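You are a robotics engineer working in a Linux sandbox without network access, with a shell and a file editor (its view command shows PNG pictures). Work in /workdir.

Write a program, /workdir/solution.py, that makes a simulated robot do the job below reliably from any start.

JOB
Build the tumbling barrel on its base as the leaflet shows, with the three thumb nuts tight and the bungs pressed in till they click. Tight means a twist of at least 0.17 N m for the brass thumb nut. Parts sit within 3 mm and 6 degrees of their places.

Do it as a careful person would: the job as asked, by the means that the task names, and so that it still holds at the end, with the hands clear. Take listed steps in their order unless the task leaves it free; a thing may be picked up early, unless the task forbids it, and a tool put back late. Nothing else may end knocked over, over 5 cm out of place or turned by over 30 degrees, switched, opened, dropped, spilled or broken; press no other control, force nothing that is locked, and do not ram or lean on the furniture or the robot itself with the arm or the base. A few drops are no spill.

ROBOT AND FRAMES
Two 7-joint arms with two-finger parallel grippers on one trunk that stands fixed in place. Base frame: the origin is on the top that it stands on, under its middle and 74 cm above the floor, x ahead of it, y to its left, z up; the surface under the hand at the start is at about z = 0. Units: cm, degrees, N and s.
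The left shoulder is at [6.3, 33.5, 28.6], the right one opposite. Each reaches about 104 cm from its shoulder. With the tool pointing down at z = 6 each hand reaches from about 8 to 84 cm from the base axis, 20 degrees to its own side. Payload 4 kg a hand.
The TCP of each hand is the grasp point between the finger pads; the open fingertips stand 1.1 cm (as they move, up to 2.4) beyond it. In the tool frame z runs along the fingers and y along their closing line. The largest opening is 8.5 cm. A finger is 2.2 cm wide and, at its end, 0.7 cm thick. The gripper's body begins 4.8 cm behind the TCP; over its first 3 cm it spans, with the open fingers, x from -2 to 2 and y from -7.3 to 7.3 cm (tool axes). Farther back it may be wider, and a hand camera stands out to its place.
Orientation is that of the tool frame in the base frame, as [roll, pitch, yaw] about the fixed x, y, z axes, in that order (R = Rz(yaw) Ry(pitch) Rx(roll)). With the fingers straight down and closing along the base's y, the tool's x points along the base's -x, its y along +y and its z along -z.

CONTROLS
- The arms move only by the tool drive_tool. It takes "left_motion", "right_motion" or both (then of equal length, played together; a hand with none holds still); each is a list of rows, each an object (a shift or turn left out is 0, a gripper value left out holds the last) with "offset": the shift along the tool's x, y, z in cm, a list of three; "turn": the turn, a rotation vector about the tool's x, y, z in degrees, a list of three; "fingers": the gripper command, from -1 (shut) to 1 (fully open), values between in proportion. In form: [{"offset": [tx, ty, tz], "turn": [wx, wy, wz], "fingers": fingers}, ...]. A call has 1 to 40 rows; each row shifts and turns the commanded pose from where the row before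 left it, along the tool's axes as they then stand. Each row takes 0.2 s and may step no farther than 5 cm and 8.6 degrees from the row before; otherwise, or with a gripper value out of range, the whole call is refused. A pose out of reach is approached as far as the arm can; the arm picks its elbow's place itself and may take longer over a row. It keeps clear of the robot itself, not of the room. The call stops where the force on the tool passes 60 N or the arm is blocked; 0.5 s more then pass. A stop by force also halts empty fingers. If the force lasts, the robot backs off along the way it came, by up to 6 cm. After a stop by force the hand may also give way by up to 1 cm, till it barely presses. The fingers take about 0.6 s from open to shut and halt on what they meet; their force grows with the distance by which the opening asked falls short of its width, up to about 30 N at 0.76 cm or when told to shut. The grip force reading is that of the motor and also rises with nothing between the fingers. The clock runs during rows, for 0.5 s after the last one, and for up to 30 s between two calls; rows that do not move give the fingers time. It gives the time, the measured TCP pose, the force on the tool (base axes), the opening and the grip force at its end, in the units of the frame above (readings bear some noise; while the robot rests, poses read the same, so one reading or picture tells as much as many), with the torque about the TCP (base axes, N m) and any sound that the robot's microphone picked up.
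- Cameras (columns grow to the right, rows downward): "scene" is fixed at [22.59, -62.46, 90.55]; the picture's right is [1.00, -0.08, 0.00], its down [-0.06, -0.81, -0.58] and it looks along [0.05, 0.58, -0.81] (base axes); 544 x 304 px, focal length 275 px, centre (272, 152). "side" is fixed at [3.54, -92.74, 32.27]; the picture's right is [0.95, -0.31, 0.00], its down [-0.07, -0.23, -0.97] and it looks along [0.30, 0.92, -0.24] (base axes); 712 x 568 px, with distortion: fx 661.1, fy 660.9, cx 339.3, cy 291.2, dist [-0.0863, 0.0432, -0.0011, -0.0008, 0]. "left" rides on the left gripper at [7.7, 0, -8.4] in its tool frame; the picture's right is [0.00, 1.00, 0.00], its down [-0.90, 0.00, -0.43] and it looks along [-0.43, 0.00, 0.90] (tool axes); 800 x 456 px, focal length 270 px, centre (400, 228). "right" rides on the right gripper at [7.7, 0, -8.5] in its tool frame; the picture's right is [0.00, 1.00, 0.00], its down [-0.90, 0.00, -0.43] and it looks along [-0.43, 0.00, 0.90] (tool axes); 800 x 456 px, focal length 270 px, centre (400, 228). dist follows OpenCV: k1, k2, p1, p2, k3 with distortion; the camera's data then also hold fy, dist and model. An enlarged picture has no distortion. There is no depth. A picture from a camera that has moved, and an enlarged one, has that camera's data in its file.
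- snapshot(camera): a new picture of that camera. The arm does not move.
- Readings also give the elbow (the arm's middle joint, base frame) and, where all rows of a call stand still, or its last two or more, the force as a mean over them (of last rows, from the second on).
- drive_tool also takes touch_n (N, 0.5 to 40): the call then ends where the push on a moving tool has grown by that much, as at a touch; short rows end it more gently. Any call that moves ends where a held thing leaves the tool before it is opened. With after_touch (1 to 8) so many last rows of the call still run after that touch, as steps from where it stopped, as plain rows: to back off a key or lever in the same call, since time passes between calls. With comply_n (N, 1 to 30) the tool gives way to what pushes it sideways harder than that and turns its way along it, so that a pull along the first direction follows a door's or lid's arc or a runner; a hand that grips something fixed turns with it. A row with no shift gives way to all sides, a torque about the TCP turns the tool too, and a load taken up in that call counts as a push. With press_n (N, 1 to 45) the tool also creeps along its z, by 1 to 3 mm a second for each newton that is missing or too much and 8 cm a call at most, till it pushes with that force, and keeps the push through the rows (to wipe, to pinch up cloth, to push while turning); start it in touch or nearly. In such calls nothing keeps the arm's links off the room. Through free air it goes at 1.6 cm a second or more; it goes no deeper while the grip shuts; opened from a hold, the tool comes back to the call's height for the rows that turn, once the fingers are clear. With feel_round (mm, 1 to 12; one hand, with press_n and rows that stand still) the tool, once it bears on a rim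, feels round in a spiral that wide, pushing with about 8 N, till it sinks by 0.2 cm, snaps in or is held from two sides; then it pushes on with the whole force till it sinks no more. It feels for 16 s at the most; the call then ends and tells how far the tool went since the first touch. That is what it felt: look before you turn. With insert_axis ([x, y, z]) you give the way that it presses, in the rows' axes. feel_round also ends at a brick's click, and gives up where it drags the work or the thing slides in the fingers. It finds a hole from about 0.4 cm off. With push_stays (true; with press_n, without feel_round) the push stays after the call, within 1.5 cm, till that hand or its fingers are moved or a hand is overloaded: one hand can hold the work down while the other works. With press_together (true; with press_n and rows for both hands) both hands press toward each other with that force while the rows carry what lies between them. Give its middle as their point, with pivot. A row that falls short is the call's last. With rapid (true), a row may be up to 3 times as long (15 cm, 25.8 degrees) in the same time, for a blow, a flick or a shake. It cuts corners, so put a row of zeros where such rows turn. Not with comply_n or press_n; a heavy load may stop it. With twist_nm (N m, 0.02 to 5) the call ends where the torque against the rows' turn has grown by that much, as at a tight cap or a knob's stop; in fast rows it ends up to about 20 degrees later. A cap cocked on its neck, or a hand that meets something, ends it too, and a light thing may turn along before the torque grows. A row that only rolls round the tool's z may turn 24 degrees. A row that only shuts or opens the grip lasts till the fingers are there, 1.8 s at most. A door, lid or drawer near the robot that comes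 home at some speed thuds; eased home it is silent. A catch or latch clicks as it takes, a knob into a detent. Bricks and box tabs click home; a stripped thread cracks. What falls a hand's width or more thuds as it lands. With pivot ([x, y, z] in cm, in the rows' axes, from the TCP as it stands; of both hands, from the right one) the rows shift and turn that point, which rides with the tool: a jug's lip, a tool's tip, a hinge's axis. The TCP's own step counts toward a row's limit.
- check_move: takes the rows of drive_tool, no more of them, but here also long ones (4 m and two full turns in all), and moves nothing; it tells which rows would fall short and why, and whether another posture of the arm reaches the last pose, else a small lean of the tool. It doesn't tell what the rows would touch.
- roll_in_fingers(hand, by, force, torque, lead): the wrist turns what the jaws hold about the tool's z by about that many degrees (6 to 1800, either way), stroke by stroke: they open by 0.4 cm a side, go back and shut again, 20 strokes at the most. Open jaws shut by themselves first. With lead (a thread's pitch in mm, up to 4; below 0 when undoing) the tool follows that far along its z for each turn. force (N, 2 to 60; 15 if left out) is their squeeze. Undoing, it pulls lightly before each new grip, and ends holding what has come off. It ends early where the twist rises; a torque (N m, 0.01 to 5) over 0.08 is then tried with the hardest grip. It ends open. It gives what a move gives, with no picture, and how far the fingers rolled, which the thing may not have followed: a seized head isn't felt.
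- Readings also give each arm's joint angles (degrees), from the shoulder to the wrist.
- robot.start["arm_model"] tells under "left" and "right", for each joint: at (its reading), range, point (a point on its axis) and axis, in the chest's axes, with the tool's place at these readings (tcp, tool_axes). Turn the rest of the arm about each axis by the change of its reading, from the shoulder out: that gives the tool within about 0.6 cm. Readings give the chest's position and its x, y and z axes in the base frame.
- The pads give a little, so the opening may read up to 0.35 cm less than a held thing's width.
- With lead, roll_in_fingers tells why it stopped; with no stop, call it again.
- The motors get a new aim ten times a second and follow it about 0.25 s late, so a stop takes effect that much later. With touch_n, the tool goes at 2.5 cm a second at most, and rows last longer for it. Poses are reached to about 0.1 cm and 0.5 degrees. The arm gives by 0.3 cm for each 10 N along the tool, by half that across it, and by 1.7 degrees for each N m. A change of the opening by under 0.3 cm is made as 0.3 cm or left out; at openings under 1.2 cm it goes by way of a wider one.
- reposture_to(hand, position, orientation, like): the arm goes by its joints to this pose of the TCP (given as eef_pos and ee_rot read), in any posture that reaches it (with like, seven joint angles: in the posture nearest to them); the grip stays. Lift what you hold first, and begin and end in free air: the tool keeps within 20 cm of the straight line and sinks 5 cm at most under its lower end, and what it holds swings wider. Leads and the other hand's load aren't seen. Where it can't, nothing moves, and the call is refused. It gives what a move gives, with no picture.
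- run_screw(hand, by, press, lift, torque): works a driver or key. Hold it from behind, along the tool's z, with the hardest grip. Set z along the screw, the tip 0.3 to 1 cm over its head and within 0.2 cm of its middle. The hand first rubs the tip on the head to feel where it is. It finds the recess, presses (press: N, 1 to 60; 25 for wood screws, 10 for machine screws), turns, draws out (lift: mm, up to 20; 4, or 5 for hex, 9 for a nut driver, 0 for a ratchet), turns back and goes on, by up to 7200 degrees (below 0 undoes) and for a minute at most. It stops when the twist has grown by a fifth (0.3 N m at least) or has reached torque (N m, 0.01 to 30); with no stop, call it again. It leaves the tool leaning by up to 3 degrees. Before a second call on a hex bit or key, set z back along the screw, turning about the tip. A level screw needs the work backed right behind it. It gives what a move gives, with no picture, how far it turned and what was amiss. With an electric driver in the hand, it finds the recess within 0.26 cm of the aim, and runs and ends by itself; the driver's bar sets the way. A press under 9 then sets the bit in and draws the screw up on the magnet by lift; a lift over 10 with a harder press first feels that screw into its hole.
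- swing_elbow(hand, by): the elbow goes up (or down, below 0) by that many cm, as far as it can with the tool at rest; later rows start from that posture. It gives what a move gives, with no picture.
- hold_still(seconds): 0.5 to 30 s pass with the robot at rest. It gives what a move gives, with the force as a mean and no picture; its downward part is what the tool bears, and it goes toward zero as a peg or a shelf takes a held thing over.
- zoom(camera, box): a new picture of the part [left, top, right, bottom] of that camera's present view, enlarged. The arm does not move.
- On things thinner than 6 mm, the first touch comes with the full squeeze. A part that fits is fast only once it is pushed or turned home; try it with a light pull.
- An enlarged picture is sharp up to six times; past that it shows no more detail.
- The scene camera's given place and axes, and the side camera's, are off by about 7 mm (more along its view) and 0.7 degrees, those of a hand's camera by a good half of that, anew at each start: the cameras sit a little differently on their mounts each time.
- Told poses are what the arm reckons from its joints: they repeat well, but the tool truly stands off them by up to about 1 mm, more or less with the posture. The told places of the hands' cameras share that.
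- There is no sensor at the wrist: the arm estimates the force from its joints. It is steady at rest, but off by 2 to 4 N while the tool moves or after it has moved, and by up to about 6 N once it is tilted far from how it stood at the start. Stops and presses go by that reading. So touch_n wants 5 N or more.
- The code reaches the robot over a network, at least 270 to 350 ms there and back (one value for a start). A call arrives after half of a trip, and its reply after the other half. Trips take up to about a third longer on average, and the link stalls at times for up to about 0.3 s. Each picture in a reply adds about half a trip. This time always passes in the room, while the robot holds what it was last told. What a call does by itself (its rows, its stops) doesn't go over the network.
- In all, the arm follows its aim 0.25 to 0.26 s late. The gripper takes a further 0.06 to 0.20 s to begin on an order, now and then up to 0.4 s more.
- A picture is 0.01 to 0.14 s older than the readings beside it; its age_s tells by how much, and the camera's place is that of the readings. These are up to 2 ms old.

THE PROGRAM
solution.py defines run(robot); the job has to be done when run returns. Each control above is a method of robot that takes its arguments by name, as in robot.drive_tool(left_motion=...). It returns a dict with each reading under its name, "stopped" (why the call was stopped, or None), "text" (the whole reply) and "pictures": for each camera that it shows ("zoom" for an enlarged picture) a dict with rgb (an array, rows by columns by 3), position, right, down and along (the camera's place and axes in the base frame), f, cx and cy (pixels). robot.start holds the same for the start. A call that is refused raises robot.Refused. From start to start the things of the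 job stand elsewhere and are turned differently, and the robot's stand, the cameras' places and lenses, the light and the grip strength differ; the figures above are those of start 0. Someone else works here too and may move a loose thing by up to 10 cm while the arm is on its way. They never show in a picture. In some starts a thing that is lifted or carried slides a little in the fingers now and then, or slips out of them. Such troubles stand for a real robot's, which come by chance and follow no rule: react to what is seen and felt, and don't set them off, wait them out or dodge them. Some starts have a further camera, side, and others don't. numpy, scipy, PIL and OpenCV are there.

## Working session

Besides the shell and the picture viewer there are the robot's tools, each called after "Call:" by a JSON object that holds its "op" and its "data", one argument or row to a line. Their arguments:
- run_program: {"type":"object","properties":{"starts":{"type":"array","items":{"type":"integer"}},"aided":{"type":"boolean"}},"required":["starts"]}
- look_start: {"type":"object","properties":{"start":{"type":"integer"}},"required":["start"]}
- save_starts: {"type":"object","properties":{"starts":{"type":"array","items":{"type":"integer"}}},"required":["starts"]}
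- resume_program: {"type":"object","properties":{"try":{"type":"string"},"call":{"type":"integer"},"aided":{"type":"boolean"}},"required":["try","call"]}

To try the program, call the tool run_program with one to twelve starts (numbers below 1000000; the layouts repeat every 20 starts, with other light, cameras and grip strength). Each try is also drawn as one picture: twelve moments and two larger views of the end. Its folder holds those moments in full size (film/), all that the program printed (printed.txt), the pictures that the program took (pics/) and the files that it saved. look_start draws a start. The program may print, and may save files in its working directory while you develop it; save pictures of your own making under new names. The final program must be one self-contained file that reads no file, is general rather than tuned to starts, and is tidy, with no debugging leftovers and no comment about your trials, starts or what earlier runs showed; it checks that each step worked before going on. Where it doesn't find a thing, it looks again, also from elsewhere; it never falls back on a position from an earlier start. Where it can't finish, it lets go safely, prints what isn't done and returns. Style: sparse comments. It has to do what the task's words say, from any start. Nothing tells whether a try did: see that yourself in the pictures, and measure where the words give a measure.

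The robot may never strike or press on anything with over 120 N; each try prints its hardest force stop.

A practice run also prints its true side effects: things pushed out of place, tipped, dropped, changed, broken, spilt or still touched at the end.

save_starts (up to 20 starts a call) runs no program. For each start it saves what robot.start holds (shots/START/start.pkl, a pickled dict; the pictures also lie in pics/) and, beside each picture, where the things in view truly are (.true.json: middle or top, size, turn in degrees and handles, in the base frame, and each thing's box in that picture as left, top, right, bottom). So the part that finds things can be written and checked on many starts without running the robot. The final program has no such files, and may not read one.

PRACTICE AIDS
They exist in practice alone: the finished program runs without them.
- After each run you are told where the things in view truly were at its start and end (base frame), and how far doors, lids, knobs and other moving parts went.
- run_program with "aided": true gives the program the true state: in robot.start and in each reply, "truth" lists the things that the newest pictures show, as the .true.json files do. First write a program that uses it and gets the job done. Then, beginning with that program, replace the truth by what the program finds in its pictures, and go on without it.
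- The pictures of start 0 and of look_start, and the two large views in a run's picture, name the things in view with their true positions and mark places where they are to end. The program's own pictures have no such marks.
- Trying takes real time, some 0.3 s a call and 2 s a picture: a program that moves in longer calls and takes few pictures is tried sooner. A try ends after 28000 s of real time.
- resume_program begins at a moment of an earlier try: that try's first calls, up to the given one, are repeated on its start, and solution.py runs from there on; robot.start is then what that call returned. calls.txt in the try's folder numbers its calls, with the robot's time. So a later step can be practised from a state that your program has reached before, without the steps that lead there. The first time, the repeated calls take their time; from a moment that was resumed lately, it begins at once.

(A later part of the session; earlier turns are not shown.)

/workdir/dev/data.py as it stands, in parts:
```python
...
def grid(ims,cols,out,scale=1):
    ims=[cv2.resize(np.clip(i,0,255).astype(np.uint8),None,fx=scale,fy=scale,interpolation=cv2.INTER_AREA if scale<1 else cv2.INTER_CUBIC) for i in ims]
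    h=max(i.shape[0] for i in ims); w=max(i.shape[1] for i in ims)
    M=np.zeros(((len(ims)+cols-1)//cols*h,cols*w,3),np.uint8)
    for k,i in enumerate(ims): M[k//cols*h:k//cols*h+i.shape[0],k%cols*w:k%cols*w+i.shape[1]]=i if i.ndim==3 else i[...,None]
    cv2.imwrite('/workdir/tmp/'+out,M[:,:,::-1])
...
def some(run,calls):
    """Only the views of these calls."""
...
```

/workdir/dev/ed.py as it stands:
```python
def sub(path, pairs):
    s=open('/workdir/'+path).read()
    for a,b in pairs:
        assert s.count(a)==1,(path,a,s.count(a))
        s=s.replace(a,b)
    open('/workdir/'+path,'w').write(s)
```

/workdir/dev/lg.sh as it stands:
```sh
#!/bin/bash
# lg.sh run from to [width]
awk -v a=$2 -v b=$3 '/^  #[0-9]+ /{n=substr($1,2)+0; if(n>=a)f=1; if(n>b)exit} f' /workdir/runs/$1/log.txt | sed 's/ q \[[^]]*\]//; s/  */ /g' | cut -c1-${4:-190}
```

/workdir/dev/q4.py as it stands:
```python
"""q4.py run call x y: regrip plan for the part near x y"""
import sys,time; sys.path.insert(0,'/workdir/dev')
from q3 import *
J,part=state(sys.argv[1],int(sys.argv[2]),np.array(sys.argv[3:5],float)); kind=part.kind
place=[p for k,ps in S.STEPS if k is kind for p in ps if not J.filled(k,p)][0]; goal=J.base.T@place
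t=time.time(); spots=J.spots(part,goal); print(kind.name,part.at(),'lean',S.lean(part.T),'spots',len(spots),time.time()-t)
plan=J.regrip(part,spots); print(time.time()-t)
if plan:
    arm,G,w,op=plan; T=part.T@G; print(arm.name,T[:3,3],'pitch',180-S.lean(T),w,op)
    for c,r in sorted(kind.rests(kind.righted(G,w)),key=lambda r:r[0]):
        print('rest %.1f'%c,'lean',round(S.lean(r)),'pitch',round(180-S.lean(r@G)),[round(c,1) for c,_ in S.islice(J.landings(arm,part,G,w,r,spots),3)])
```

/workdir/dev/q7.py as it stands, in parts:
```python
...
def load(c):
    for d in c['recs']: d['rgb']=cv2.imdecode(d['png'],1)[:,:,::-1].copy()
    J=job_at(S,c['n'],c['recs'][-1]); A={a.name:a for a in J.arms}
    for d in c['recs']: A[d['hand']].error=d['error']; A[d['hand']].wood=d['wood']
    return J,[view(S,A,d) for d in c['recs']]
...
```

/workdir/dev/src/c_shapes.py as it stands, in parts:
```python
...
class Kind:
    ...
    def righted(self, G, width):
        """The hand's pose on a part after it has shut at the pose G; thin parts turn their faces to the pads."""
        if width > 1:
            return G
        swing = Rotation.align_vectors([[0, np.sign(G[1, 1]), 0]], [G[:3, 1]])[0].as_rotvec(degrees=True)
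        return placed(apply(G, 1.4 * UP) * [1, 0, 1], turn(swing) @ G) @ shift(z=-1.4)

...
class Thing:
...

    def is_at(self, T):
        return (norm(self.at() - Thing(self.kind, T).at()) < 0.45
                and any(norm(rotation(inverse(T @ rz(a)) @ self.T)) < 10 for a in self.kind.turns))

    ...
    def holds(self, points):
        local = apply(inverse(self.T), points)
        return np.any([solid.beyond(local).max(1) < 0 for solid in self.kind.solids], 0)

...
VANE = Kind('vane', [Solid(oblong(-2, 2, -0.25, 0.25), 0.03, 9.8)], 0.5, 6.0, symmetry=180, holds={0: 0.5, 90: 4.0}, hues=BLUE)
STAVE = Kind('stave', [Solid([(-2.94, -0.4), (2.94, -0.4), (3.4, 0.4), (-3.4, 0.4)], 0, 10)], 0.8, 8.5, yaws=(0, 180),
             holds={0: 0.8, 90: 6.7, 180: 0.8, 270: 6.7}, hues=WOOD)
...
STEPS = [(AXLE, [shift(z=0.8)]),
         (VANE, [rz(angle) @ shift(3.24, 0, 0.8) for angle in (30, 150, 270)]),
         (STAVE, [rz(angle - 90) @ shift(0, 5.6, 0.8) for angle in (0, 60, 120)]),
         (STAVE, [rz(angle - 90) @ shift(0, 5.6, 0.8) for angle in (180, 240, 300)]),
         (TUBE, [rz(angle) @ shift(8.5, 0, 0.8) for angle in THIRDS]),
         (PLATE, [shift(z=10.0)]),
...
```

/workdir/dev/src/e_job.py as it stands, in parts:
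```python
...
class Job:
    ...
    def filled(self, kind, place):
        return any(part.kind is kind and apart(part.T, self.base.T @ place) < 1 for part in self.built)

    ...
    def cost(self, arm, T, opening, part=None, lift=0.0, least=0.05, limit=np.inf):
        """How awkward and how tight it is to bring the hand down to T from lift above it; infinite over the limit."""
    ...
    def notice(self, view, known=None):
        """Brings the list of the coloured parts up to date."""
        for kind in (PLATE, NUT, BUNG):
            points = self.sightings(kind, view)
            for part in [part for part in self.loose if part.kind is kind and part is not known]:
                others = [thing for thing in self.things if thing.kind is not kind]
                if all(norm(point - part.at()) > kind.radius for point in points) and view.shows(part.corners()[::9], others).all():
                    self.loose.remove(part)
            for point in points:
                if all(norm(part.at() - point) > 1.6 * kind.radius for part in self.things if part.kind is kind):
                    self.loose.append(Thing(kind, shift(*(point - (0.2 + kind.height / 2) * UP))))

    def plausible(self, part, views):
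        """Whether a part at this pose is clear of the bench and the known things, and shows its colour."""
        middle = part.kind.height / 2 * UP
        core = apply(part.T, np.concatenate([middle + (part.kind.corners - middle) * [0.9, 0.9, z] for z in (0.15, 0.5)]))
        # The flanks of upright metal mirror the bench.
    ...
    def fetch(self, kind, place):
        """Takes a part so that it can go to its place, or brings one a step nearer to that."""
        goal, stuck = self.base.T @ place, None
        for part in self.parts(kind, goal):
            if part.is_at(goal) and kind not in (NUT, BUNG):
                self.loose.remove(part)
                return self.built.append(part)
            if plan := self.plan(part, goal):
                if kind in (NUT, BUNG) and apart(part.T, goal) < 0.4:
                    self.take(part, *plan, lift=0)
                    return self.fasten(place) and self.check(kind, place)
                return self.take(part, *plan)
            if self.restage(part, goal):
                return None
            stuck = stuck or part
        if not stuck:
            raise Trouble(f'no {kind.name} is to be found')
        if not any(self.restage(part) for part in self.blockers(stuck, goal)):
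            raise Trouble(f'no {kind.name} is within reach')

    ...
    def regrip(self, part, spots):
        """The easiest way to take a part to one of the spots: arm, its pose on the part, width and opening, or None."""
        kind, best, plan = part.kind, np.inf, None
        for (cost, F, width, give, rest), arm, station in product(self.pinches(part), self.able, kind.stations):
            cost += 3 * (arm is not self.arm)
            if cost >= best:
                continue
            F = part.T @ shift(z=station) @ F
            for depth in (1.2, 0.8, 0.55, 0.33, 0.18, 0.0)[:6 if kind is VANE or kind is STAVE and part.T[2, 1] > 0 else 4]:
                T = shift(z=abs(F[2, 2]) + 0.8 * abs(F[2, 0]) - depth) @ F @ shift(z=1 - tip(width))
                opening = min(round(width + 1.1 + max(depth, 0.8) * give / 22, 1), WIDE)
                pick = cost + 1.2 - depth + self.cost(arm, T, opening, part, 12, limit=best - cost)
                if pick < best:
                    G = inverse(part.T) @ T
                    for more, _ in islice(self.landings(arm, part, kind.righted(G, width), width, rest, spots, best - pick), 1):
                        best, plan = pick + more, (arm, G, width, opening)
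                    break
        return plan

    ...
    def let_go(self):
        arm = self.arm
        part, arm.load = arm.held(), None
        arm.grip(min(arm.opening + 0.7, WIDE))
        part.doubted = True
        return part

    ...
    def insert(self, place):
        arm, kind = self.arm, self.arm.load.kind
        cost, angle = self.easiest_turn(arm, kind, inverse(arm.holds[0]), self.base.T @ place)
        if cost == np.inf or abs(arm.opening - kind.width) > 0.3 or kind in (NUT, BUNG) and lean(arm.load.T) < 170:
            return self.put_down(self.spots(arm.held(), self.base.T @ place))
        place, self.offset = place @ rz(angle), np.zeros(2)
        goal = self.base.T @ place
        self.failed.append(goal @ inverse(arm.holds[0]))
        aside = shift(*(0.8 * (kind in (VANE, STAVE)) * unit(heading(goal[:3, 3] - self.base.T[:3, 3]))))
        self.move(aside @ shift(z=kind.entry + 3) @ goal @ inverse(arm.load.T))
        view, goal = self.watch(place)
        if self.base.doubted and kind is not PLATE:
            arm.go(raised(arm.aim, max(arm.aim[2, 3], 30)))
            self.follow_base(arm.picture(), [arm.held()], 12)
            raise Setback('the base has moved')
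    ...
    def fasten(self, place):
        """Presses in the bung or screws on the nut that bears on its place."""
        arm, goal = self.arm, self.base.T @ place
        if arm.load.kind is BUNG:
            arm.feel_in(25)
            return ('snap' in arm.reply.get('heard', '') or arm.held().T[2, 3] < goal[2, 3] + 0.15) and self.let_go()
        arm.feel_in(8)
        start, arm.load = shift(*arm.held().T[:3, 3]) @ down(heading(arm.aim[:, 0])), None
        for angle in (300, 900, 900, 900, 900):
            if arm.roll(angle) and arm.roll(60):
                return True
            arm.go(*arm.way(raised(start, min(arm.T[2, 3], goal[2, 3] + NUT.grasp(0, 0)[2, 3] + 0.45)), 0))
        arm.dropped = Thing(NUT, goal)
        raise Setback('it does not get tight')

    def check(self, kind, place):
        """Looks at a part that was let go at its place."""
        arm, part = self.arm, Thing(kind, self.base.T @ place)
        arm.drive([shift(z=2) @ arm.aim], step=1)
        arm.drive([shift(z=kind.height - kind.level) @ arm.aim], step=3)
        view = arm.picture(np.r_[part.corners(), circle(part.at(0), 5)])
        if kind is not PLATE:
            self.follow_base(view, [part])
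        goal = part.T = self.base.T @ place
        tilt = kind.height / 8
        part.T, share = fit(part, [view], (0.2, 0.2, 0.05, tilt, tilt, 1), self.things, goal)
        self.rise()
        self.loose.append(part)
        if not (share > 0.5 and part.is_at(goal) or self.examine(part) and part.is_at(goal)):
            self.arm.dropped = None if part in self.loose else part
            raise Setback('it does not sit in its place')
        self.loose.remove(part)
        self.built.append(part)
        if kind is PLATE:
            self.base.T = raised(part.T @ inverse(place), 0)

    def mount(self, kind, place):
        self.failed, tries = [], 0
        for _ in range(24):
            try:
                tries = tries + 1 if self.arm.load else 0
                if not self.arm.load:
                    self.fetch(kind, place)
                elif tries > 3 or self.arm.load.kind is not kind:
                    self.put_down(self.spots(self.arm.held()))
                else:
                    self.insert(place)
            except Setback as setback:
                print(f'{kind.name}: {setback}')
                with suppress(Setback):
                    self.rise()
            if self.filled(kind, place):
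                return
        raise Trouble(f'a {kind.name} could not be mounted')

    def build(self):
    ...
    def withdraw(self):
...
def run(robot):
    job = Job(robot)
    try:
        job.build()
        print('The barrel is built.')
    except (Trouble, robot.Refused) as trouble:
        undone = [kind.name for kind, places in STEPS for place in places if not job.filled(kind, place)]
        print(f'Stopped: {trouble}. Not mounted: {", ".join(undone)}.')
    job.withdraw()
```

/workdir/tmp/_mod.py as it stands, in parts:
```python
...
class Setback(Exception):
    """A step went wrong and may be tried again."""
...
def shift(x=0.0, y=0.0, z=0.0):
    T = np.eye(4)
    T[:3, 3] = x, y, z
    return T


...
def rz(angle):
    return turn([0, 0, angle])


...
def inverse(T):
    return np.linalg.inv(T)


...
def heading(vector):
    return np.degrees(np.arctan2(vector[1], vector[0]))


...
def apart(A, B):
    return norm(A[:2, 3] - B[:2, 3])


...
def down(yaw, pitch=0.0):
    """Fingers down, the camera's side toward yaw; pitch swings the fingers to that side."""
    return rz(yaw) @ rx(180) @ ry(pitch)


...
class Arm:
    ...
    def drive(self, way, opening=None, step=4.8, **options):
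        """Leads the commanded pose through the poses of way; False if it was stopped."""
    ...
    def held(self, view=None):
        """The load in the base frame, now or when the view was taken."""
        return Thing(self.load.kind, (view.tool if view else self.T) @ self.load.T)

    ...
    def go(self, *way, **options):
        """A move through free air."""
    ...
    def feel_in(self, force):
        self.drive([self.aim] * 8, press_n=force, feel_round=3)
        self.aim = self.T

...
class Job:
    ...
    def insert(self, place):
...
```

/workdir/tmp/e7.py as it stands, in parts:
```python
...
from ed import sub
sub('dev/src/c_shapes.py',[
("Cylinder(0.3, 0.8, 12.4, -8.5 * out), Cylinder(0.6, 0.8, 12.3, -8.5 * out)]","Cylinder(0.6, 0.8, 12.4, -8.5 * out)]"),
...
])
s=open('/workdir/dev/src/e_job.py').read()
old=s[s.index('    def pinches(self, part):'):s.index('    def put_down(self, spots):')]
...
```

View /workdir/start0/pics/000_scene.png

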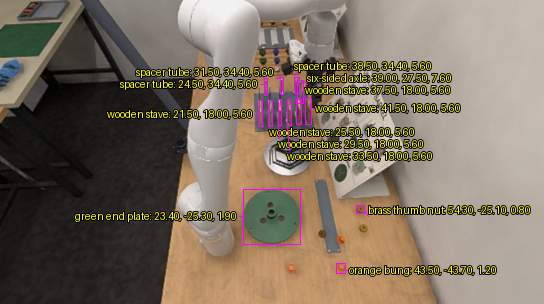

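View /workdir/start0/pics/000_side.png

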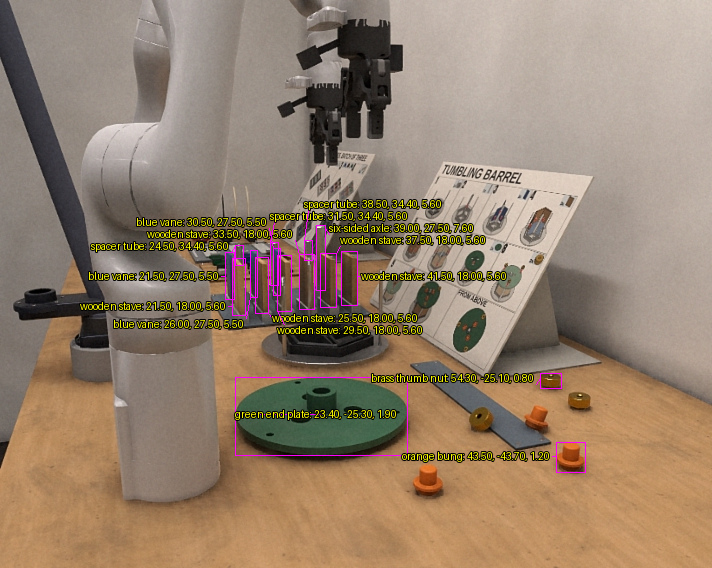

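```bash
cd /workdir; ls runs/031_start72 runs/031_start72/pics; cat runs/031_start72/printed.txt | cut -c1-150; python3 - <<'EOF'
import json,glob
for f in glob.glob('/workdir/shots/0/pics/*scene*.true.json'):
    for t in json.load(open(f)): 
        if 'stave' not in t['name'] and 'nut' not in t['name'] and 'vane' not in t['name']: print(t)
EOF
```

```text
runs/031_start72:
calls.txt
film
film.png
pics
printed.txt
solution.py

runs/031_start72/pics:
310_zoom.json
310_zoom.png
320_left.json
320_left.png
331_left.json
331_left.png
343_left.json
343_left.png
354_left.json
354_left.png
start [59.88 30.68  1.97] [-179.7, 13.8, -31.7] F [-0.4, -0.9, -1.7] 7.79 0.0  
near [59.88 30.68  1.97] [-179.7, 13.8, -31.7] F [-0.4, -0.9, -1.7] 7.29 0.1  
press 10 [60.04 30.66  1.8 ] [180.0, 13.1, -32.0] F [-0.3, 0.6, 10.2] 7.13 4.1  
 shut [60.1  30.62  2.01] [-180.0, 13.3, -31.8] F [-1.1, 0.5, 10.5] 6.6 28.5  
  lift [60.09 30.6   2.27] [-179.7, 13.2, -31.7] F [2.7, -0.8, 5.2] 6.37 28.0  
  lift [60.1  30.61  2.75] [-179.7, 13.2, -31.8] F [2.4, -1.0, 5.2] 5.87 25.0  
  lift [60.12 30.67  3.41] [-179.8, 13.2, -31.9] F [1.7, 0.8, 0.3] 0.0 21.9 stopped in row 2 (left hand): the held thing left the tool;  
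  lift [60.12 30.67  3.85] [-179.8, 13.2, -31.9] F [-0.1, 0.5, -1.2] 0.0 21.8  
  open [60.12 30.68  3.83] [-179.8, 13.2, -31.9] F [-0.1, 0.5, -1.1] 7.85 0.0  
  back [60.18 30.69  2.28] [-179.4, 13.2, -31.7] F [-0.9, 1.1, 4.7] 7.89 1.2  
near [60.29 30.75  2.45] [-179.0, 13.0, -31.4] F [-0.3, 2.8, 7.6] 7.39 3.7  
press 20 [60.51 30.61  1.65] [179.8, 12.4, -31.8] F [-2.6, 1.1, 20.4] 7.85 9.7  
 shut [60.39 30.03  2.71] [179.3, 12.2, -32.4] F [0.0, -1.3, 3.5] 0.0 24.4 stopped in row 1 (left hand): the held thing left the tool;  
  lift [60.45 29.96  3.11] [179.3, 12.2, -32.4] F [1.0, 0.4, 0.5] 0.0 24.6  
  lift [60.47 29.97  3.57] [179.3, 12.2, -32.4] F [2.1, 0.2, -0.9] 0.0 23.9  
  lift [60.4  30.    4.03] [179.3, 12.2, -32.4] F [0.8, -1.6, -1.3] 0.0 23.8  
  lift [60.38 29.99  4.51] [179.3, 12.2, -32.4] F [-0.2, -0.4, -1.6] 0.0 23.8  
  open [60.37 30.    4.56] [179.3, 12.2, -32.4] F [0.1, -1.1, -1.9] 7.75 0.1  
  back [60.52 30.04  2.36] [179.7, 12.2, -32.2] F [-1.9, 3.1, 6.5] 7.85 2.4  
near [60.62 30.12  2.46] [-179.8, 12.0, -31.8] F [-1.3, 3.2, 7.4] 7.42 2.4  
press 35 [60.59 29.19  0.54] [179.0, 11.3, -32.9] F [-12.6, -6.7, 33.7] 8.55 12.6  
 shut [60.59 29.19  0.53] [179.0, 11.3, -32.9] F [-13.5, -6.6, 36.0] 8.55 13.0  
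  lift [60.74 29.45  0.08] [179.6, 11.6, -32.6] F [-2.7, -4.9, 15.7] 8.61 8.7  
  lift [60.74 29.46  0.21] [179.5, 11.8, -32.7] F [0.5, -4.8, 7.7] 8.48 6.8  
  lift [60.77 29.56  1.05] [179.5, 11.3, -32.6] F [-1.6, 1.4, 6.6] 7.29 4.1 stopped in row 2 (left hand): the held thing left the tool;  
  lift [61.13 29.48  2.61] [179.6, 10.2, -32.7] F [1.2, 2.1, 10.4] 1.68 21.1 stopped in row 2 (left hand): the held thing left the tool;  
  open [61.01 29.03  2.68] [179.5, 10.6, -32.8] F [-1.3, -0.9, -0.1] 7.75 0.1  
  back [61.31 29.61  1.93] [-179.6, 10.4, -32.2] F [2.5, 2.8, 12.5] 8.09 7.1  
near [61.04 29.12  1.74] [179.1, 10.4, -32.9] F [1.5, -0.9, 9.4] 7.59 3.1  
press 20 [61.02 29.13  1.59] [178.5, 10.4, -33.1] F [-3.9, 0.8, 20.9] 7.79 8.7  
 shut [60.98 28.88  1.84] [178.0, 10.3, -33.3] F [-4.8, -1.2, 20.6] 7.0 6.6  
  lift [60.99 28.91  1.89] [178.5, 10.5, -33.0] F [-1.6, -1.2, 12.4] 6.93 4.2  
  lift [60.91 29.05  1.97] [179.1, 10.7, -32.7] F [0.2, -0.8, 5.2] 6.8 1.6  
  lift [60.74 29.2   2.19] [179.2, 10.9, -32.7] F [-0.2, 0.6, 1.3] 6.73 0.2  
  lift [60.79 29.3   2.78] [179.4, 10.8, -32.5] F [1.2, 1.5, 1.7] 6.57 1.0  
  wait [60.78 29.29  2.78] [179.5, 10.8, -32.6] F [1.8, 1.8, 1.9] 6.57 1.5  
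  open [60.78 29.29  2.78] [179.5, 10.8, -32.6] F [1.8, 1.7, 1.9] 6.57 1.5  
  back [60.93 29.52  2.56] [-179.6, 10.7, -32.1] F [-1.6, 4.6, 12.0] 6.73 4.3  Traceback (most recent call last):
  File "<stdin>", line 4, in <module>
TypeError: string indices must be integers, not 'str'
```

```bash
cd /workdir; dev/lg.sh 034_start132 53 100 | grep -v '^ #' | head -24 | cut -c1-170; python3 - <<'EOF'
import sys; sys.path.insert(0,'/workdir/dev')
from data import *
print([d['call'] for d in some('034_start132',list(range(60,82))).values()] if 0 else '')
EOF
```

```text
 best [54] take vane 0.74 [0.74 0.76] [35.47 17.39 0.56] yaw 90.1 lean 0.1 moved [ 0.02 -0.04 -0. ] ERR [-0.04 -0.1 -0.04] tilt 0
 best [56] take vane 0.69 [0.69 0.85] [35.45 17.43 0.56] yaw 90.0 lean 0.1 moved [-0.02 0.03 -0. ] ERR [-0.05 -0.07 -0.04] tilt 0
> insert [2.81 1.62 0.8 ] yaw 30.0 lean 0.0 cpu 18
DROPPED vane row 19 of 21
!!! insert Setback it slipped out of the fingers
> search vane [39.76 -8.04 4. ] cpu 19
 best [61, 63, 65, 67] search vane 0.57 [0.56 0.57 0.56 0.56 0.56 0.55 0.23] [39.47 -7.01 2.52] yaw 10.3 lean 90.2 moved [-0.06 -0.05 0.02] ERR [-0.05 0.07 -0. ] tilt 90
> examine vane [39.47 -7.01 2.52] yaw 10.3 lean 90.2 cpu 35
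 best [69, 71] examine vane 0.65 [0.65 0.65 0. ] [39.49 -7.04 2.38] yaw 10.1 lean 89.9 moved [ 0.02 -0.04 -0.14] ERR [-0.05 0.03 -0.11] tilt 90
 best [69, 71, 73] examine vane 0.61 [0.61 0.61 0. ] [39.49 -7.05 2.37] yaw 10.1 lean 89.6 moved [ 0.02 -0.05 -0.15] ERR [-0.05 0.02 -0.09] tilt 90
 best [69, 71, 73, 75] examine vane 0.57 [0.57 0.57 0. ] [39.5 -7.05 2.43] yaw 10.0 lean 90.0 moved [ 0.03 -0.04 -0.09] ERR [-0.05 0.03 -0.07] tilt 90
 -> examine True cpu 39
> restage vane [39.5 -7.05 2.43] yaw 10.0 lean 90.0 [39.26 -8.43 0.8 ] yaw 30.2 lean 0.0 cpu 39
 -> restage False cpu 47
> take vane [26.45 17.42 0.57] yaw 90.1 lean 0.0 left [-0.37 -0. 8.55] yaw 180.0 lean 165.0 cpu 47
 best [78] take vane 0.76 [0.76 0.88] [26.45 17.51 0.57] yaw 90.1 lean 0.1 moved [ 0. 0.09 -0. ] ERR [-0.06 0.02 -0.03] tilt 0
 best [80] take vane 0.79 [0.79 0.83] [26.46 17.53 0.56] yaw 90.0 lean 0.1 moved [ 0.01 0.02 -0.01] ERR [-0.04 0.05 -0.04] tilt 0
> insert [2.81 1.62 0.8 ] yaw 30.0 lean 0.0 cpu 47
 best [84] watch vane 0.80 [0.8 0.8 0.8] [39.98 -8.03 19.05] yaw -149.6 lean 0.3 moved [0.05 0.04 0.02] ERR [-0.04 -0.04 -0.05] tilt 0
 best [84] watch base 0.58 [0.58 0.59] [ 36.43 -10.09 -0.01] yaw 0.1 lean 0.0 moved [-0.03 -0.04 -0.01] 
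 watch off [ 0.75 0.43 18.25] rot [ 0.12 -0.26 0.32]
 best [86] watch vane 0.77 [0.77 0.64 0.77] [39.91 -8.13 5.16] yaw -150.0 lean 0.2 moved [0.04 0.03 0.01] ERR [-0.1 -0.04 -0.04] tilt 0
 best [86] watch base 0.65 [0.65 0.65] [ 36.47 -10.07 0. ] yaw 0.1 lean 0.0 moved [0.04 0.02 0. ] 
 watch off [0.65 0.31 4.36] rot [ 0.04 -0.18 -0.16]
```

```bash
cd /workdir; dev/lg.sh 034_start120 770 860 170 | grep -v 'best\|watch off' | head -90
```

```text
 #770 1939 r drive 1 [ 51.78 -26.43 2.61] [-180. 15.3 -60.1] F [ 0.4 -0.2 2.4] op 3.16 
 #771 1940 r drive 3 [ 51.77 -26.42 4.62] [-179.9 15.2 -60.1] F [ 1.6 0.5 -0.7] op 3.16 
 #772 1942 r drive 4 [ 51.72 -26.39 22.04] [-179.9 14.8 -60. ] F [ 1.9 0.4 -0.9] op 3.16 
 -> restage True cpu 257
> examine nut [ 51.56 -26.06 -0.04] yaw -120.1 lean 0.0 cpu 257
 #773 1944 r drive 5 [ 53.13 -28.74 9.14] [-180. 20. -59.7] F [0. 0.5 0.8] op 8.48 
 #775 1948 r drive 11 [ 51.56 -25.98 16.72] [-180. 0.2 0.1] F [ 0.2 -2.3 0.4] op 8.48 
 -> examine True cpu 259
> take nut [ 51.56 -26.05 -0.01] yaw 143.7 lean 1.6 right [0. 0. 2.93] yaw -45.0 lean 180.0 cpu 259
 #778 1954 r drive 15 [ 51.46 -25.92 6.49] [178.8 1. 98.8] F [ 1.7 -1. 2.4] op 4.04 
 #780 1958 r drive 9 {'touch_n': 10} [ 51.5 -25.96 2.93] [179.1 1.4 98.7] F [1.7 0.4 3.5] op 4.04 
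 #782 1960 r drive 1 [ 51.5 -25.95 2.95] [179.1 1.3 98.7] F [1.4 0.2 3.4] op 2.44 
 #783 1962 r drive 4 [ 51.47 -25.92 5.42] [179.1 1.3 98.7] F [ 1.4 1.1 -2.2] op 2.44 
> insert [ 7.36 -4.25 11.6 ] yaw -30.0 lean 0.0 cpu 259
 #784 1965 r drive 10 [38.7 -4.02 19.38] [-180. -0.2 120.3] F [ 1.5 -1. 0. ] op 2.44 
 fit [785] watch rod 0.61 [38.81 -4.36 0. ] yaw 165.1 lean 0.0 moved [-0.07 -0.3 0. ] 
 #786 1968 r drive 8 {'touch_n': 10} [38.84 -4.33 15.96] [179.8 0.4 120.3] F [ 0.3 -0.2 2.2] op 2.44 
 #788 1971 r drive 5 {'touch_n': 6} [38.82 -4.43 15.14] [-179.6 0.1 120.2] F [0.4 0. 2.8] op 2.4 ['stopped in row 4 (right hand): the force on the tool changed by as much
> fasten [ 7.36 -4.25 11.6 ] yaw 165.0 lean 0.0 cpu 260
 #789 1988 r drive 8 {'press_n': 8, 'feel_round': 3} [38.85 -4.52 15.02] [179.7 0.4 121.6] F [-2.7 1. 7.4] op 2.4 ['the right tool went since the first touch: [0.03, -0.1
 #790 2001 r roll_ 0 {'by': 300, 'force': 15, 'torque': 0.25, 'lead': 1.0} [39.05 -4.49 14.73] [ 179.9 0.1 -178.5] F [-0.8 -0.3 2.3] op 3.72 ['fingers rolled: 300.0', 'st
 #791 2010 r drive 40 [39.02 -4.49 14.73] [179.9 0.3 121.4] F [0.6 0.5 1. ] op 3.72 
 #792 2074 r roll_ 0 {'by': 900, 'force': 15, 'torque': 0.25, 'lead': 1.0} [38.89 -4.54 14.46] [-179.9 -0.4 -58.9] F [ 1.7 -0.4 0.5] op 3.72 ['fingers rolled: 900.0', 'st
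 #793 2080 r drive 25 [38.84 -4.53 14.43] [179.8 -0.3 121.8] F [-1. 1. 2.1] op 3.72 
 #794 2144 r roll_ 0 {'by': 900, 'force': 15, 'torque': 0.25, 'lead': 1.0} [38.88 -4.52 14.21] [-179.7 0.1 -58.5] F [0.7 0.8 1.1] op 3.64 ['fingers rolled: 900.0', 'strok
 #795 2150 r drive 25 [38.88 -4.54 14.22] [-180. 0. 121.5] F [-1. -0.5 -0.1] op 3.64 
 #796 2165 r roll_ 0 {'by': 900, 'force': 15, 'torque': 0.25, 'lead': 1.0} [38.86 -4.55 14.11] [179.8 0.1 29. ] F [0.4 0.7 2.1] op 3.72 ['fingers rolled: 71.0', 'strokes:
 #797 2177 r roll_ 0 {'by': 60, 'force': 15, 'torque': 0.25, 'lead': 1.0} [38.83 -4.56 14.07] [179.8 0.1 27.6] F [ 1.4 0.6 -0.2] op 3.6 ['fingers rolled: 1.0', 'strokes: 
> check nut [ 7.36 -4.25 11.6 ] yaw 165.0 lean 0.0 cpu 261
 #798 2178 r drive 3 [38.85 -4.53 16.13] [179.8 0.1 27.6] F [ 0.4 -0.2 -0.7] op 3.6 
 #799 2179 r drive 1 [38.85 -4.53 17.07] [179.8 0.1 27.6] F [0. 0.1 0.4] op 3.6 
 fit [800] check nut 0.41 [38.91 -4.43 11.59] yaw 165.1 lean 0.0 moved [ 0.03 -0.36 -0.01] ERR [ 0.01 0.07 -0.06] tilt 0
 #801 2181 r drive 3 [38.84 -4.5 19.07] [179.8 0. 27.6] F [ 1. -1.1 -1.5] op 3.6 
 #802 2182 r drive 1 [38.8 -4.53 22.09] [179.8 0. 27.6] F [-0.4 0.6 -0.8] op 3.6 
> examine nut [38.91 -4.43 11.59] yaw 165.1 lean 0.0 cpu 261
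 #803 2187 r drive 14 [38.92 -4.4 21.43] [179.7 0.1 120.4] F [ 1.1 -0.5 0.4] op 8.52 
 #805 2193 r drive 22 [38.91 -4.38 21.42] [-179.9 0.1 -29.8] F [1.6 0. 1.5] op 8.52 
 -> examine True cpu 262
!!! check Setback it does not sit in its place
!!! insert Setback it does not sit in its place
> examine nut [38.89 -4.51 11.47] yaw 22.8 lean 0.0 cpu 263
 #808 2200 r drive 22 [38.9 -4.38 21.25] [-179.8 0.1 120.2] F [0.8 0.9 2.5] op 8.52 
 #810 2206 r drive 22 [38.89 -4.39 21.26] [-179.9 0.2 -30. ] F [ 1.1 -0.5 0.5] op 8.52 
 -> examine True cpu 264
> take nut [38.89 -4.52 11.52] yaw 149.0 lean 1.5 right [-0. -0. 2.93] yaw 180.0 lean 180.0 cpu 264
 #813 2210 r drive 3 [38.83 -4.39 17.95] [-180. -1.5 -30.7] F [0. 0.7 2.9] op 3.96 
 #815 2214 r drive 9 {'touch_n': 10} [38.85 -4.53 14.46] [180. -1.5 -30.8] F [0.8 0.8 2.9] op 3.96 
 #817 2216 r drive 1 [38.86 -4.52 14.49] [-179.9 -1.5 -30.8] F [0.9 0.4 3.1] op 2.4 
 #818 2218 r drive 4 [38.53 -4.52 16.16] [179.7 -1.1 -30.8] F [ -2.2 2.4 -17.6] op 2.44 
 #819 2219 r drive 1 [38.79 -4.58 17.48] [179.5 -1.8 -31.2] F [ -2.8 3.6 -15.3] op 2.4 
> insert [ 7.36 -4.25 11.6 ] yaw -30.0 lean 0.0 cpu 265
 #820 2221 r drive 24 [39.26 -4.52 19.79] [179.2 -1.8 -8.8] F [1.1 0.3 0.7] op 0.0 ['stopped in row 5 (right hand): the held thing left the tool; the commanded pose is no
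!!! insert Setback it slipped out of the fingers
 #821 2222 r drive 3 [39.23 -4.52 21.79] [179.2 -1.7 -8.9] F [ 1.5 0.8 -0.9] op 0.0 
 #822 2223 r drive 1 [39.22 -4.51 22. ] [179.2 -1.7 -8.9] F [ 1.2 0.2 -0.7] op 0.0 
> search nut [39.32 -4.56 4. ] cpu 265
 #823 2226 r drive 5 [39.31 -4.54 24.01] [179.9 -0.1 -29.8] F [-0.4 0. 0. ] op 8.52 
> examine nut [28.14 -6.67 11.6 ] yaw 0.0 lean 0.0 cpu 265
 #825 2228 r drive 5 [28.08 -6.73 21.4 ] [180. -0.1 -29.7] F [2.1 0.1 0.2] op 8.52 
 #827 2234 r drive 22 [28.08 -6.71 21.38] [179.9 0.2 119.9] F [-0.1 0.7 1.5] op 8.52 
 -> examine True cpu 266
> take nut [28.28 -6.58 11.51] yaw 175.6 lean 0.0 right [-0. -0. 2.93] yaw 180.0 lean 180.0 cpu 267
 #830 2241 r drive 18 [28.24 -6.65 18.04] [-179.9 0.2 -4.1] F [ 2.2 -0.7 2.3] op 3.96 
 #832 2244 r drive 9 {'touch_n': 10} [28.39 -6.55 14.44] [179.8 -0.2 -4.6] F [0.8 2.4 1.5] op 3.96 
 #834 2246 r drive 1 [28.34 -6.6 14.47] [179.8 -0.2 -4.6] F [ 0.5 -0.1 1.7] op 2.48 
 #835 2248 r drive 4 [28.39 -6.65 16.78] [179.4 -0.2 -4.7] F [ 2.1 2.5 -16.2] op 2.52 
> insert [ 7.36 -4.25 11.6 ] yaw -30.0 lean 0.0 cpu 267
 #836 2250 r drive 17 [29.2 -6.24 18.97] [-180. -0.1 4.4] F [ 0.7 0.2 -0.4] op 0.0 ['stopped in row 3 (right hand): the held thing left the tool; the commanded pose is no
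!!! insert Setback it slipped out of the fingers
 #837 2251 r drive 2 [29.18 -6.25 20.95] [179.9 -0.1 4.4] F [ 1.4 -0.2 -0.4] op 0.0 
 #838 2252 r drive 1 [29.2 -6.27 22. ] [179.9 -0.1 4.4] F [ 1.5 -0.8 0. ] op 0.0 
> examine nut [35.06 6.69 11.6 ] yaw 0.0 lean 0.0 cpu 268
 #839 2257 r drive 17 [35.03 6.76 21.38] [-180. 0.1 120.1] F [ 1. -0.3 0.9] op 8.48 
 #841 2262 r drive 18 [35.03 6.71 21.4 ] [-179.9 0.2 0.1] F [ 0.7 -0.6 0.6] op 8.48 
 -> examine True cpu 269
> take nut [32.97 5.68 11.57] yaw -108.7 lean 2.9 right [ 0. -0. 2.93] yaw -165.0 lean 180.0 cpu 269
 #844 2269 r drive 14 [32.85 5.54 18.11] [179.4 -2.9 86.3] F [1.5 0.9 2.4] op 4.0 
 #846 2272 r drive 9 {'touch_n': 10} [32.99 5.55 14.47] [179. -2.5 86.3] F [ 0.8 -0.3 2.3] op 4.0 
 #848 2274 r drive 1 [32.96 5.57 14.52] [179. -2.6 86.3] F [ 0.8 -0.4 1.7] op 2.48 
 #849 2276 r drive 4 [32.87 5.08 16.54] [179.5 -1.7 85.9] F [ 1.5 -4. -15.3] op 2.48 
 #850 2277 r drive 1 [32.9 5.63 17.04] [179.3 -2.9 86.4] F [ 1. -4.3 -16.4] op 2.48 
> insert [ 7.36 -4.25 11.6 ] yaw -30.0 lean 0.0 cpu 270
 #851 2278 r drive 5 [35.34 2.9 21.48] [178.9 -2.9 87.9] F [1.1 0.2 2.2] op 0.0 ['stopped in row 3 (right hand): the held thing left the tool; the commanded pose is now t
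!!! insert Setback it slipped out of the fingers
> search nut [35.39 3. 4. ] cpu 270
 #852 2282 r drive 10 [35.45 3.02 23.96] [179.9 -0.2 150.2] F [1.5 0.3 0.4] op 8.48 
> examine nut [26.62 -6.27 11.6 ] yaw 0.0 lean 0.0 cpu 270
 #854 2285 r drive 6 [26.62 -6.28 21.28] [179.9 -0.1 119.9] F [2.4 0.6 1.5] op 8.48 
 #856 2290 r drive 18 [26.67 -6.22 21.27] [-179.9 0.2 0. ] F [1.4 1.1 2.4] op 8.48 
 -> examine True cpu 271
```

```bash
cd /workdir; python3 dev/q3.py 034_start132 76 39.5 -7; dev/lg.sh 034_start123 404 424 | grep  'best\|^>' | cut -c1-170 | tail -8; python3 - <<'EOF'
import sys; sys.path.insert(0,'/workdir/dev')
from data import *
a=some('034_start132',[69,73]); b=some('034_start123',[440,420,418,316,318])
grid([d['rgb'] for d in [*a.values(),*b.values()]][:6],3,'a.png',0.6); print(list(b))
EOF
```

```text
vane [ 3.89 -1.82  2.43] z axis [ 0.17 -0.98  0.  ] y axis [0. 0. 1.]
right 4.0 pitch 60 st 4.9 0.33 [(-0.18, 'base'), (0.3, 'axle'), (0.55, 'vane')]
right 4.0 pitch 60 st 4.9 0.18 [(-0.18, 'base'), (0.3, 'axle'), (0.55, 'vane')]
right 4.0 pitch 60 st 4.9 0 [(-0.18, 'base'), (0.3, 'axle'), (0.55, 'vane')]
right 4.0 pitch 60 st 4.9 0.33 [(-0.18, 'base'), (0.3, 'axle'), (0.55, 'vane')]
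right 4.0 pitch 60 st 4.9 0.18 [(-0.18, 'base'), (0.3, 'axle'), (0.55, 'vane')]
right 4.0 pitch 60 st 4.9 0 [(-0.18, 'base'), (0.3, 'axle'), (0.55, 'vane')]
1416
 best [420, 422] examine stave 0.62 [0.62 0.64 0.61] [ 18.14 -16.15 0.72] yaw -18.9 lean 88.2 moved [-0.01 -0. -0.07] ERR [-0.06 -0.02 -0.12] tilt 91
> restage stave [ 18.14 -16.15 0.72] yaw -18.9 lean 88.2 [ 28.7 -14.85 0.8 ] yaw 149.9 lean 0.0 cpu 229
> restage stave [ 45.09 -11.06 0.17] yaw 179.8 lean 89.2 [ 28.7 -14.85 0.8 ] yaw 149.9 lean 0.0 cpu 230
> restage stave [ 18.14 -16.15 0.72] yaw -18.9 lean 88.2 [ 28.7 -14.85 0.8 ] yaw 149.9 lean 0.0 cpu 232
> restage stave [ 45.09 -11.06 0.17] yaw 179.8 lean 89.2 [ 34.3 -14.86 0.8 ] yaw -150.1 lean 0.0 cpu 234
> restage stave [ 18.14 -16.15 0.72] yaw -18.9 lean 88.2 [ 34.3 -14.86 0.8 ] yaw -150.1 lean 0.0 cpu 236
> take tube [38.47 24.48 0.57] yaw 0.2 lean 0.1 right [-0.18 -0.18 7.73] yaw 45.0 lean 170.0 cpu 242
 best [425] take tube 0.91 [0.91 0.91] [38.51 24.43 0.57] yaw 0.2 lean 0.1 moved [ 0.04 -0.05 -0. ] ERR [ 0.01 0.03 -0.03] tilt 0
[418, 420, 440]
```

View /workdir/tmp/a.png

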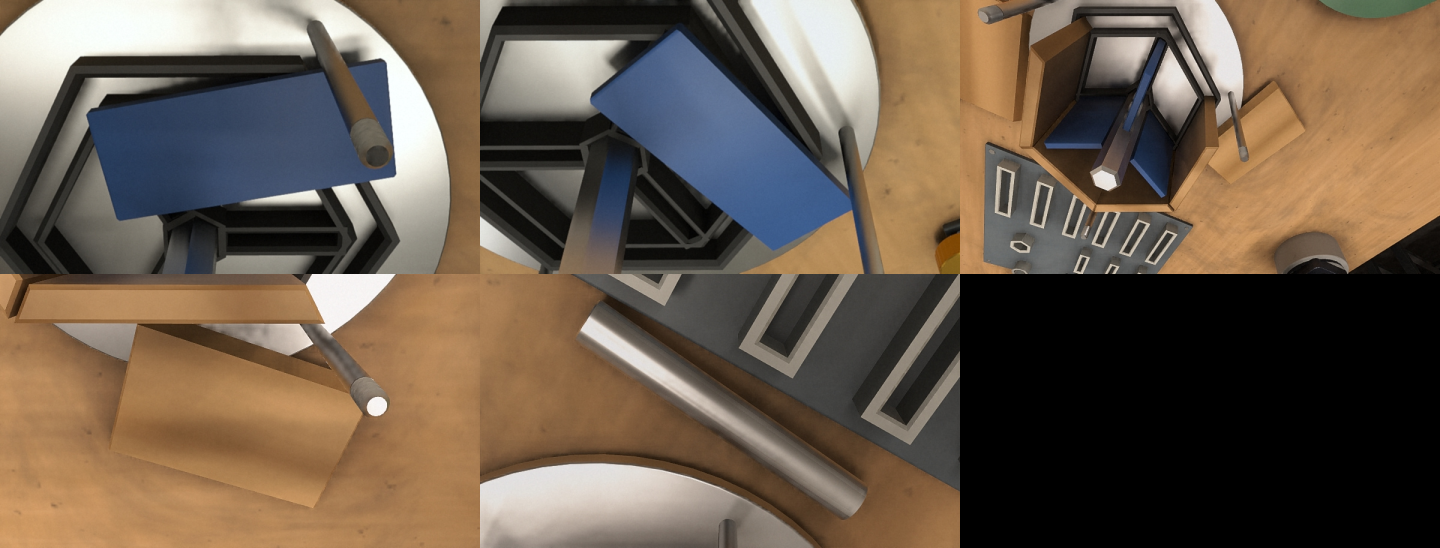

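```bash
cd /workdir; cat > /tmp/e.py <<'EOF'
import sys; sys.path.insert(0,'/workdir/dev')
from ed import sub
sub('dev/src/e_job.py',[
('''        self.loose.remove(part)
        arm.holds = [shift(x=miss[0, 3], z=miss[2, 3]) @ inverse(part.kind.righted(G, width))]
        arm.load = Thing(part.kind, arm.holds[0])
        arm.go(shift(z=lift) @ arm.aim, step=0.8)
        self.failed.pop()
''','''        self.loose.remove(part)
        arm.holds = [shift(x=miss[0, 3], z=miss[2, 3]) @ inverse(part.kind.righted(G, width))]
        arm.load, start = Thing(part.kind, arm.holds[0]), arm.aim
        if lift and not arm.drive([shift(z=lift) @ start], step=0.5, touch_n=12):
            arm.drive([start], step=0.5, touch_n=20)
            self.loose.append(self.let_go())
            raise Setback('it is stuck')
        self.failed.pop()
'''),
('apart(part.T, goal) < 0.4:','apart(part.T, goal) < 0.7:'),
('''            for depth in (1.2, 0.8, 0.55, 0.33, 0.18, 0.0)[:6 if kind is VANE or kind is STAVE and part.T[2, 1] > 0 else 4]:
''','''            for depth in (1.2, 0.8, 0.55, 0.33, 0.18, 0.0)[:3 if part.is_prone() else 6]:
'''),
('''                pick = cost + 1.2 - depth + self.cost(''','''                pick = cost + 1.2 - depth + 6 * (depth < 0.3 and kind not in (VANE, STAVE)) + self.cost('''),
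('''        arm.feel_in(8)
        start, arm.load = shift(*arm.held().T[:3, 3]) @ down(heading(arm.aim[:, 0])), None
''','''        arm.feel_in(8)
        start, arm.load = shift(*arm.held().T[:3, 3]) @ down(heading(arm.aim[:, 0])), None
        self.offset = np.clip(start[:2, 3] - goal[:2, 3], -0.5, 0.5)
'''),
('''        goal = part.T = self.base.T @ place
''','''        goal = part.T = shift(*self.offset) @ self.base.T @ place
'''),
('''        place, self.offset = place @ rz(angle), np.zeros(2)
''','''        place = place @ rz(angle)
'''),
('''                tries = tries + 1 if self.arm.load else 0
''','''                tries, self.offset = tries + 1 if self.arm.load else 0, np.zeros(2)
'''),
('''    try:
        job.build()
        print('The barrel is built.')
    except (Trouble, robot.Refused) as trouble:
        undone = [kind.name for kind, places in STEPS for place in places if not job.filled(kind, place)]
        print(f'Stopped: {trouble}. Not mounted: {", ".join(undone)}.')
    job.withdraw()''','''    try:
        job.build()
    except (Trouble, robot.Refused) as trouble:
        print(f'Stopped: {trouble}.')
    job.withdraw()
    undone = [kind.name for kind, places in STEPS for place in places if not job.filled(kind, place)]
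    print(f'Not mounted: {", ".join(undone)}.' if undone else 'The barrel is built.')'''),
])
sub('dev/src/c_shapes.py',[('''    def is_at(self, T):''','''    def is_prone(self):
        """A stave on its wide face: the pads slide off its bevels unless they reach below them."""
        return self.kind is STAVE and self.T[2, 1] < -0.7

    def is_at(self, T):''')])
EOF
python3 /tmp/e.py; python3 dev/q4.py 034_start123 443 29.6 1.8; cat dev/mock.py | sed -n 1,60p
```

```text
tube [29.59  1.83  0.7 ] lean 89.9988168412399 spots 7 2.187143564224243
6.02018404006958
right [27.04  2.1   3.21] pitch 29.998816841239943 1.4 2.5
rest 2.5 lean 0 pitch 60 [np.float64(3.0), np.float64(3.4), np.float64(3.6)]
rest 25.6 lean 90 pitch 30 [np.float64(0.0), np.float64(0.1), np.float64(0.3)]
"""Offline stand-in for the robot: exact kinematics, flat-shaded pictures, crude contact. For logic checks only."""
import sys, os, pickle, glob, json, time, types, numpy as np, cv2
sys.path.insert(0, '/workdir/dev')
from data import LAY, trueB
from scipy.spatial.transform import Rotation
def load(*extra):
    src = ''.join(open(f).read() for f in sorted(glob.glob('/workdir/dev/src/*.py')) + list(extra))
    path = '/workdir/tmp/_mock%d.py' % os.getpid(); open(path, 'w').write(src)
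    m = types.ModuleType('m'); exec(compile(src, path, 'exec'), m.__dict__); return m
COL = dict(axle=(170, 170, 175), vane=(45, 70, 140), stave=(190, 140, 90), tube=(160, 160, 165), plate=(80, 125, 85), nut=(170, 130, 25), bung=(235, 105, 35),
           base=(25, 25, 25), rack=(105, 115, 125), leaflet=(215, 205, 190), strip=(110, 120, 130), column=(200, 200, 200), finger=(35, 35, 35))
class Mock:
    class Refused(Exception): pass
    def __init__(self, S, n, loose):
        self.S, self.start = S, pickle.load(open(f'/workdir/shots/{n % 20}/start.pkl', 'rb'))
        self.A = {h: S.Arm(self, h) for h in ('left', 'right')}
        self.T = {h: a.T for h, a in self.A.items()}; self.op = dict(left=8.52, right=8.52); self.held = dict(left=None, right=None)
        self.q = {h: a.q for h, a in self.A.items()}
        B = S.shift(*trueB(n)); self.base = S.Thing(S.BASE, B); K = B @ S.shift(0, 18)
        self.fixed = [self.base, S.Thing(S.RACK, K), S.Thing(S.LEAFLET, pickle.load(open('/workdir/dev/leaflet.pkl', 'rb'))[n % 20]), S.Thing(S.STRIP, B)]
        self.parts = [S.Thing(k, K @ T) for k, T in S.STOCK] + [S.Thing(k, B @ S.shift(x, y, .4 * (8 < x < 13.7 and -39 < y < -11.5)) @ S.rz(17 * x)) for k, x, y in loose]
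        self.clock, self.rolled, self.hook, self.rng = 0, 0, None, np.random.default_rng(n)
        self.err = {h: S.shift(*self.rng.normal(0, .2, 3)) @ S.turn(self.rng.normal(0, .3, 3)) for h in self.A}
        self.worst = []
        self.start = dict(self.start, pictures={h: dict(self.start['pictures'][h], rgb=self.rng.normal(99, 1, (456, 800, 3))) for h in self.A})
    def reply(self, **more):
        r = dict(clock=self.clock, stopped=None, text='')
        for h, T in self.T.items():
            q = self.A[h].joints(T); self.q[h] = self.q[h] if q is None else q
            r.update({h + '_eef_pos': T[:3, 3].tolist(), h + '_ee_rot': Rotation.from_matrix(T[:3, :3]).as_euler('xyz', degrees=True).tolist(), h + '_joint angles': self.q[h].tolist(),
                      h + '_opening': self.op[h], h + '_ft_force': [0, 0, 0]})
        r['truth'] = [dict(name=p.kind.name, centre=p.at().round(2).tolist(), tilt=round(self.S.lean(p.T))) for p in self.parts]
        r.update(more); return r
    def floor(self, p):
        S = self.S; l = S.apply(S.inverse(self.base.T), p.T[:3, 3])
        for k, places in S.STEPS:
            for P in places:
                if k is p.kind and S.norm(P[:2, 3] - l[:2]) < .5: return P[2, 3] + (.55 if k is S.NUT else .3 if k is S.BUNG and not getattr(p, 'snapped', 0) else 0)
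        return 0
    def drive_tool(self, left_motion=None, right_motion=None, touch_n=None, press_n=None, feel_round=None, insert_axis=None):
        S = self.S; h = 'left' if left_motion else 'right'; rows = left_motion or right_motion
        assert 1 <= len(rows) <= 40
        for row in rows:
            assert S.norm(row['offset']) <= 5 and S.norm(row['turn']) <= 8.6
            self.clock += .2
            T = self.T[h] @ S.shift(*row['offset']) @ S.turn(row['turn'])
            if self.A[h].joints(T) is None or self.A[h].joints(T)[3] > 147: return self.reply(text='out of reach')
            p = self.held[h]
            if p:
                P = T @ S.inverse(self.T[h]) @ p.T; low = S.apply(P, p.kind.corners)[:, 2].min() - self.floor(S.Thing(p.kind, P))
                if press_n and p.kind is not S.BUNG: return self.reply()
                if press_n: p.snapped = 1; p.T = S.raised(p.T, 10.9); return self.reply(heard='snap')
                if low < -.04 and P[2, 3] < p.T[2, 3] - 1e-6:
                    up = S.shift(z=-low); self.T[h], p.T = up @ T, up @ P
                    return self.reply(stopped='touch', text='as far along as the tool got')
                p.T = P
                if self.hook and self.hook(self, h, p):
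                    self.T[h] = T; self.held[h] = None; self.op[h] = 0; return self.reply(stopped='the held thing left the tool', text='the held thing left the tool', heard='thud')
            self.T[h] = T
            pts = S.apply(T, S.hand_points(self.op[h]))
```

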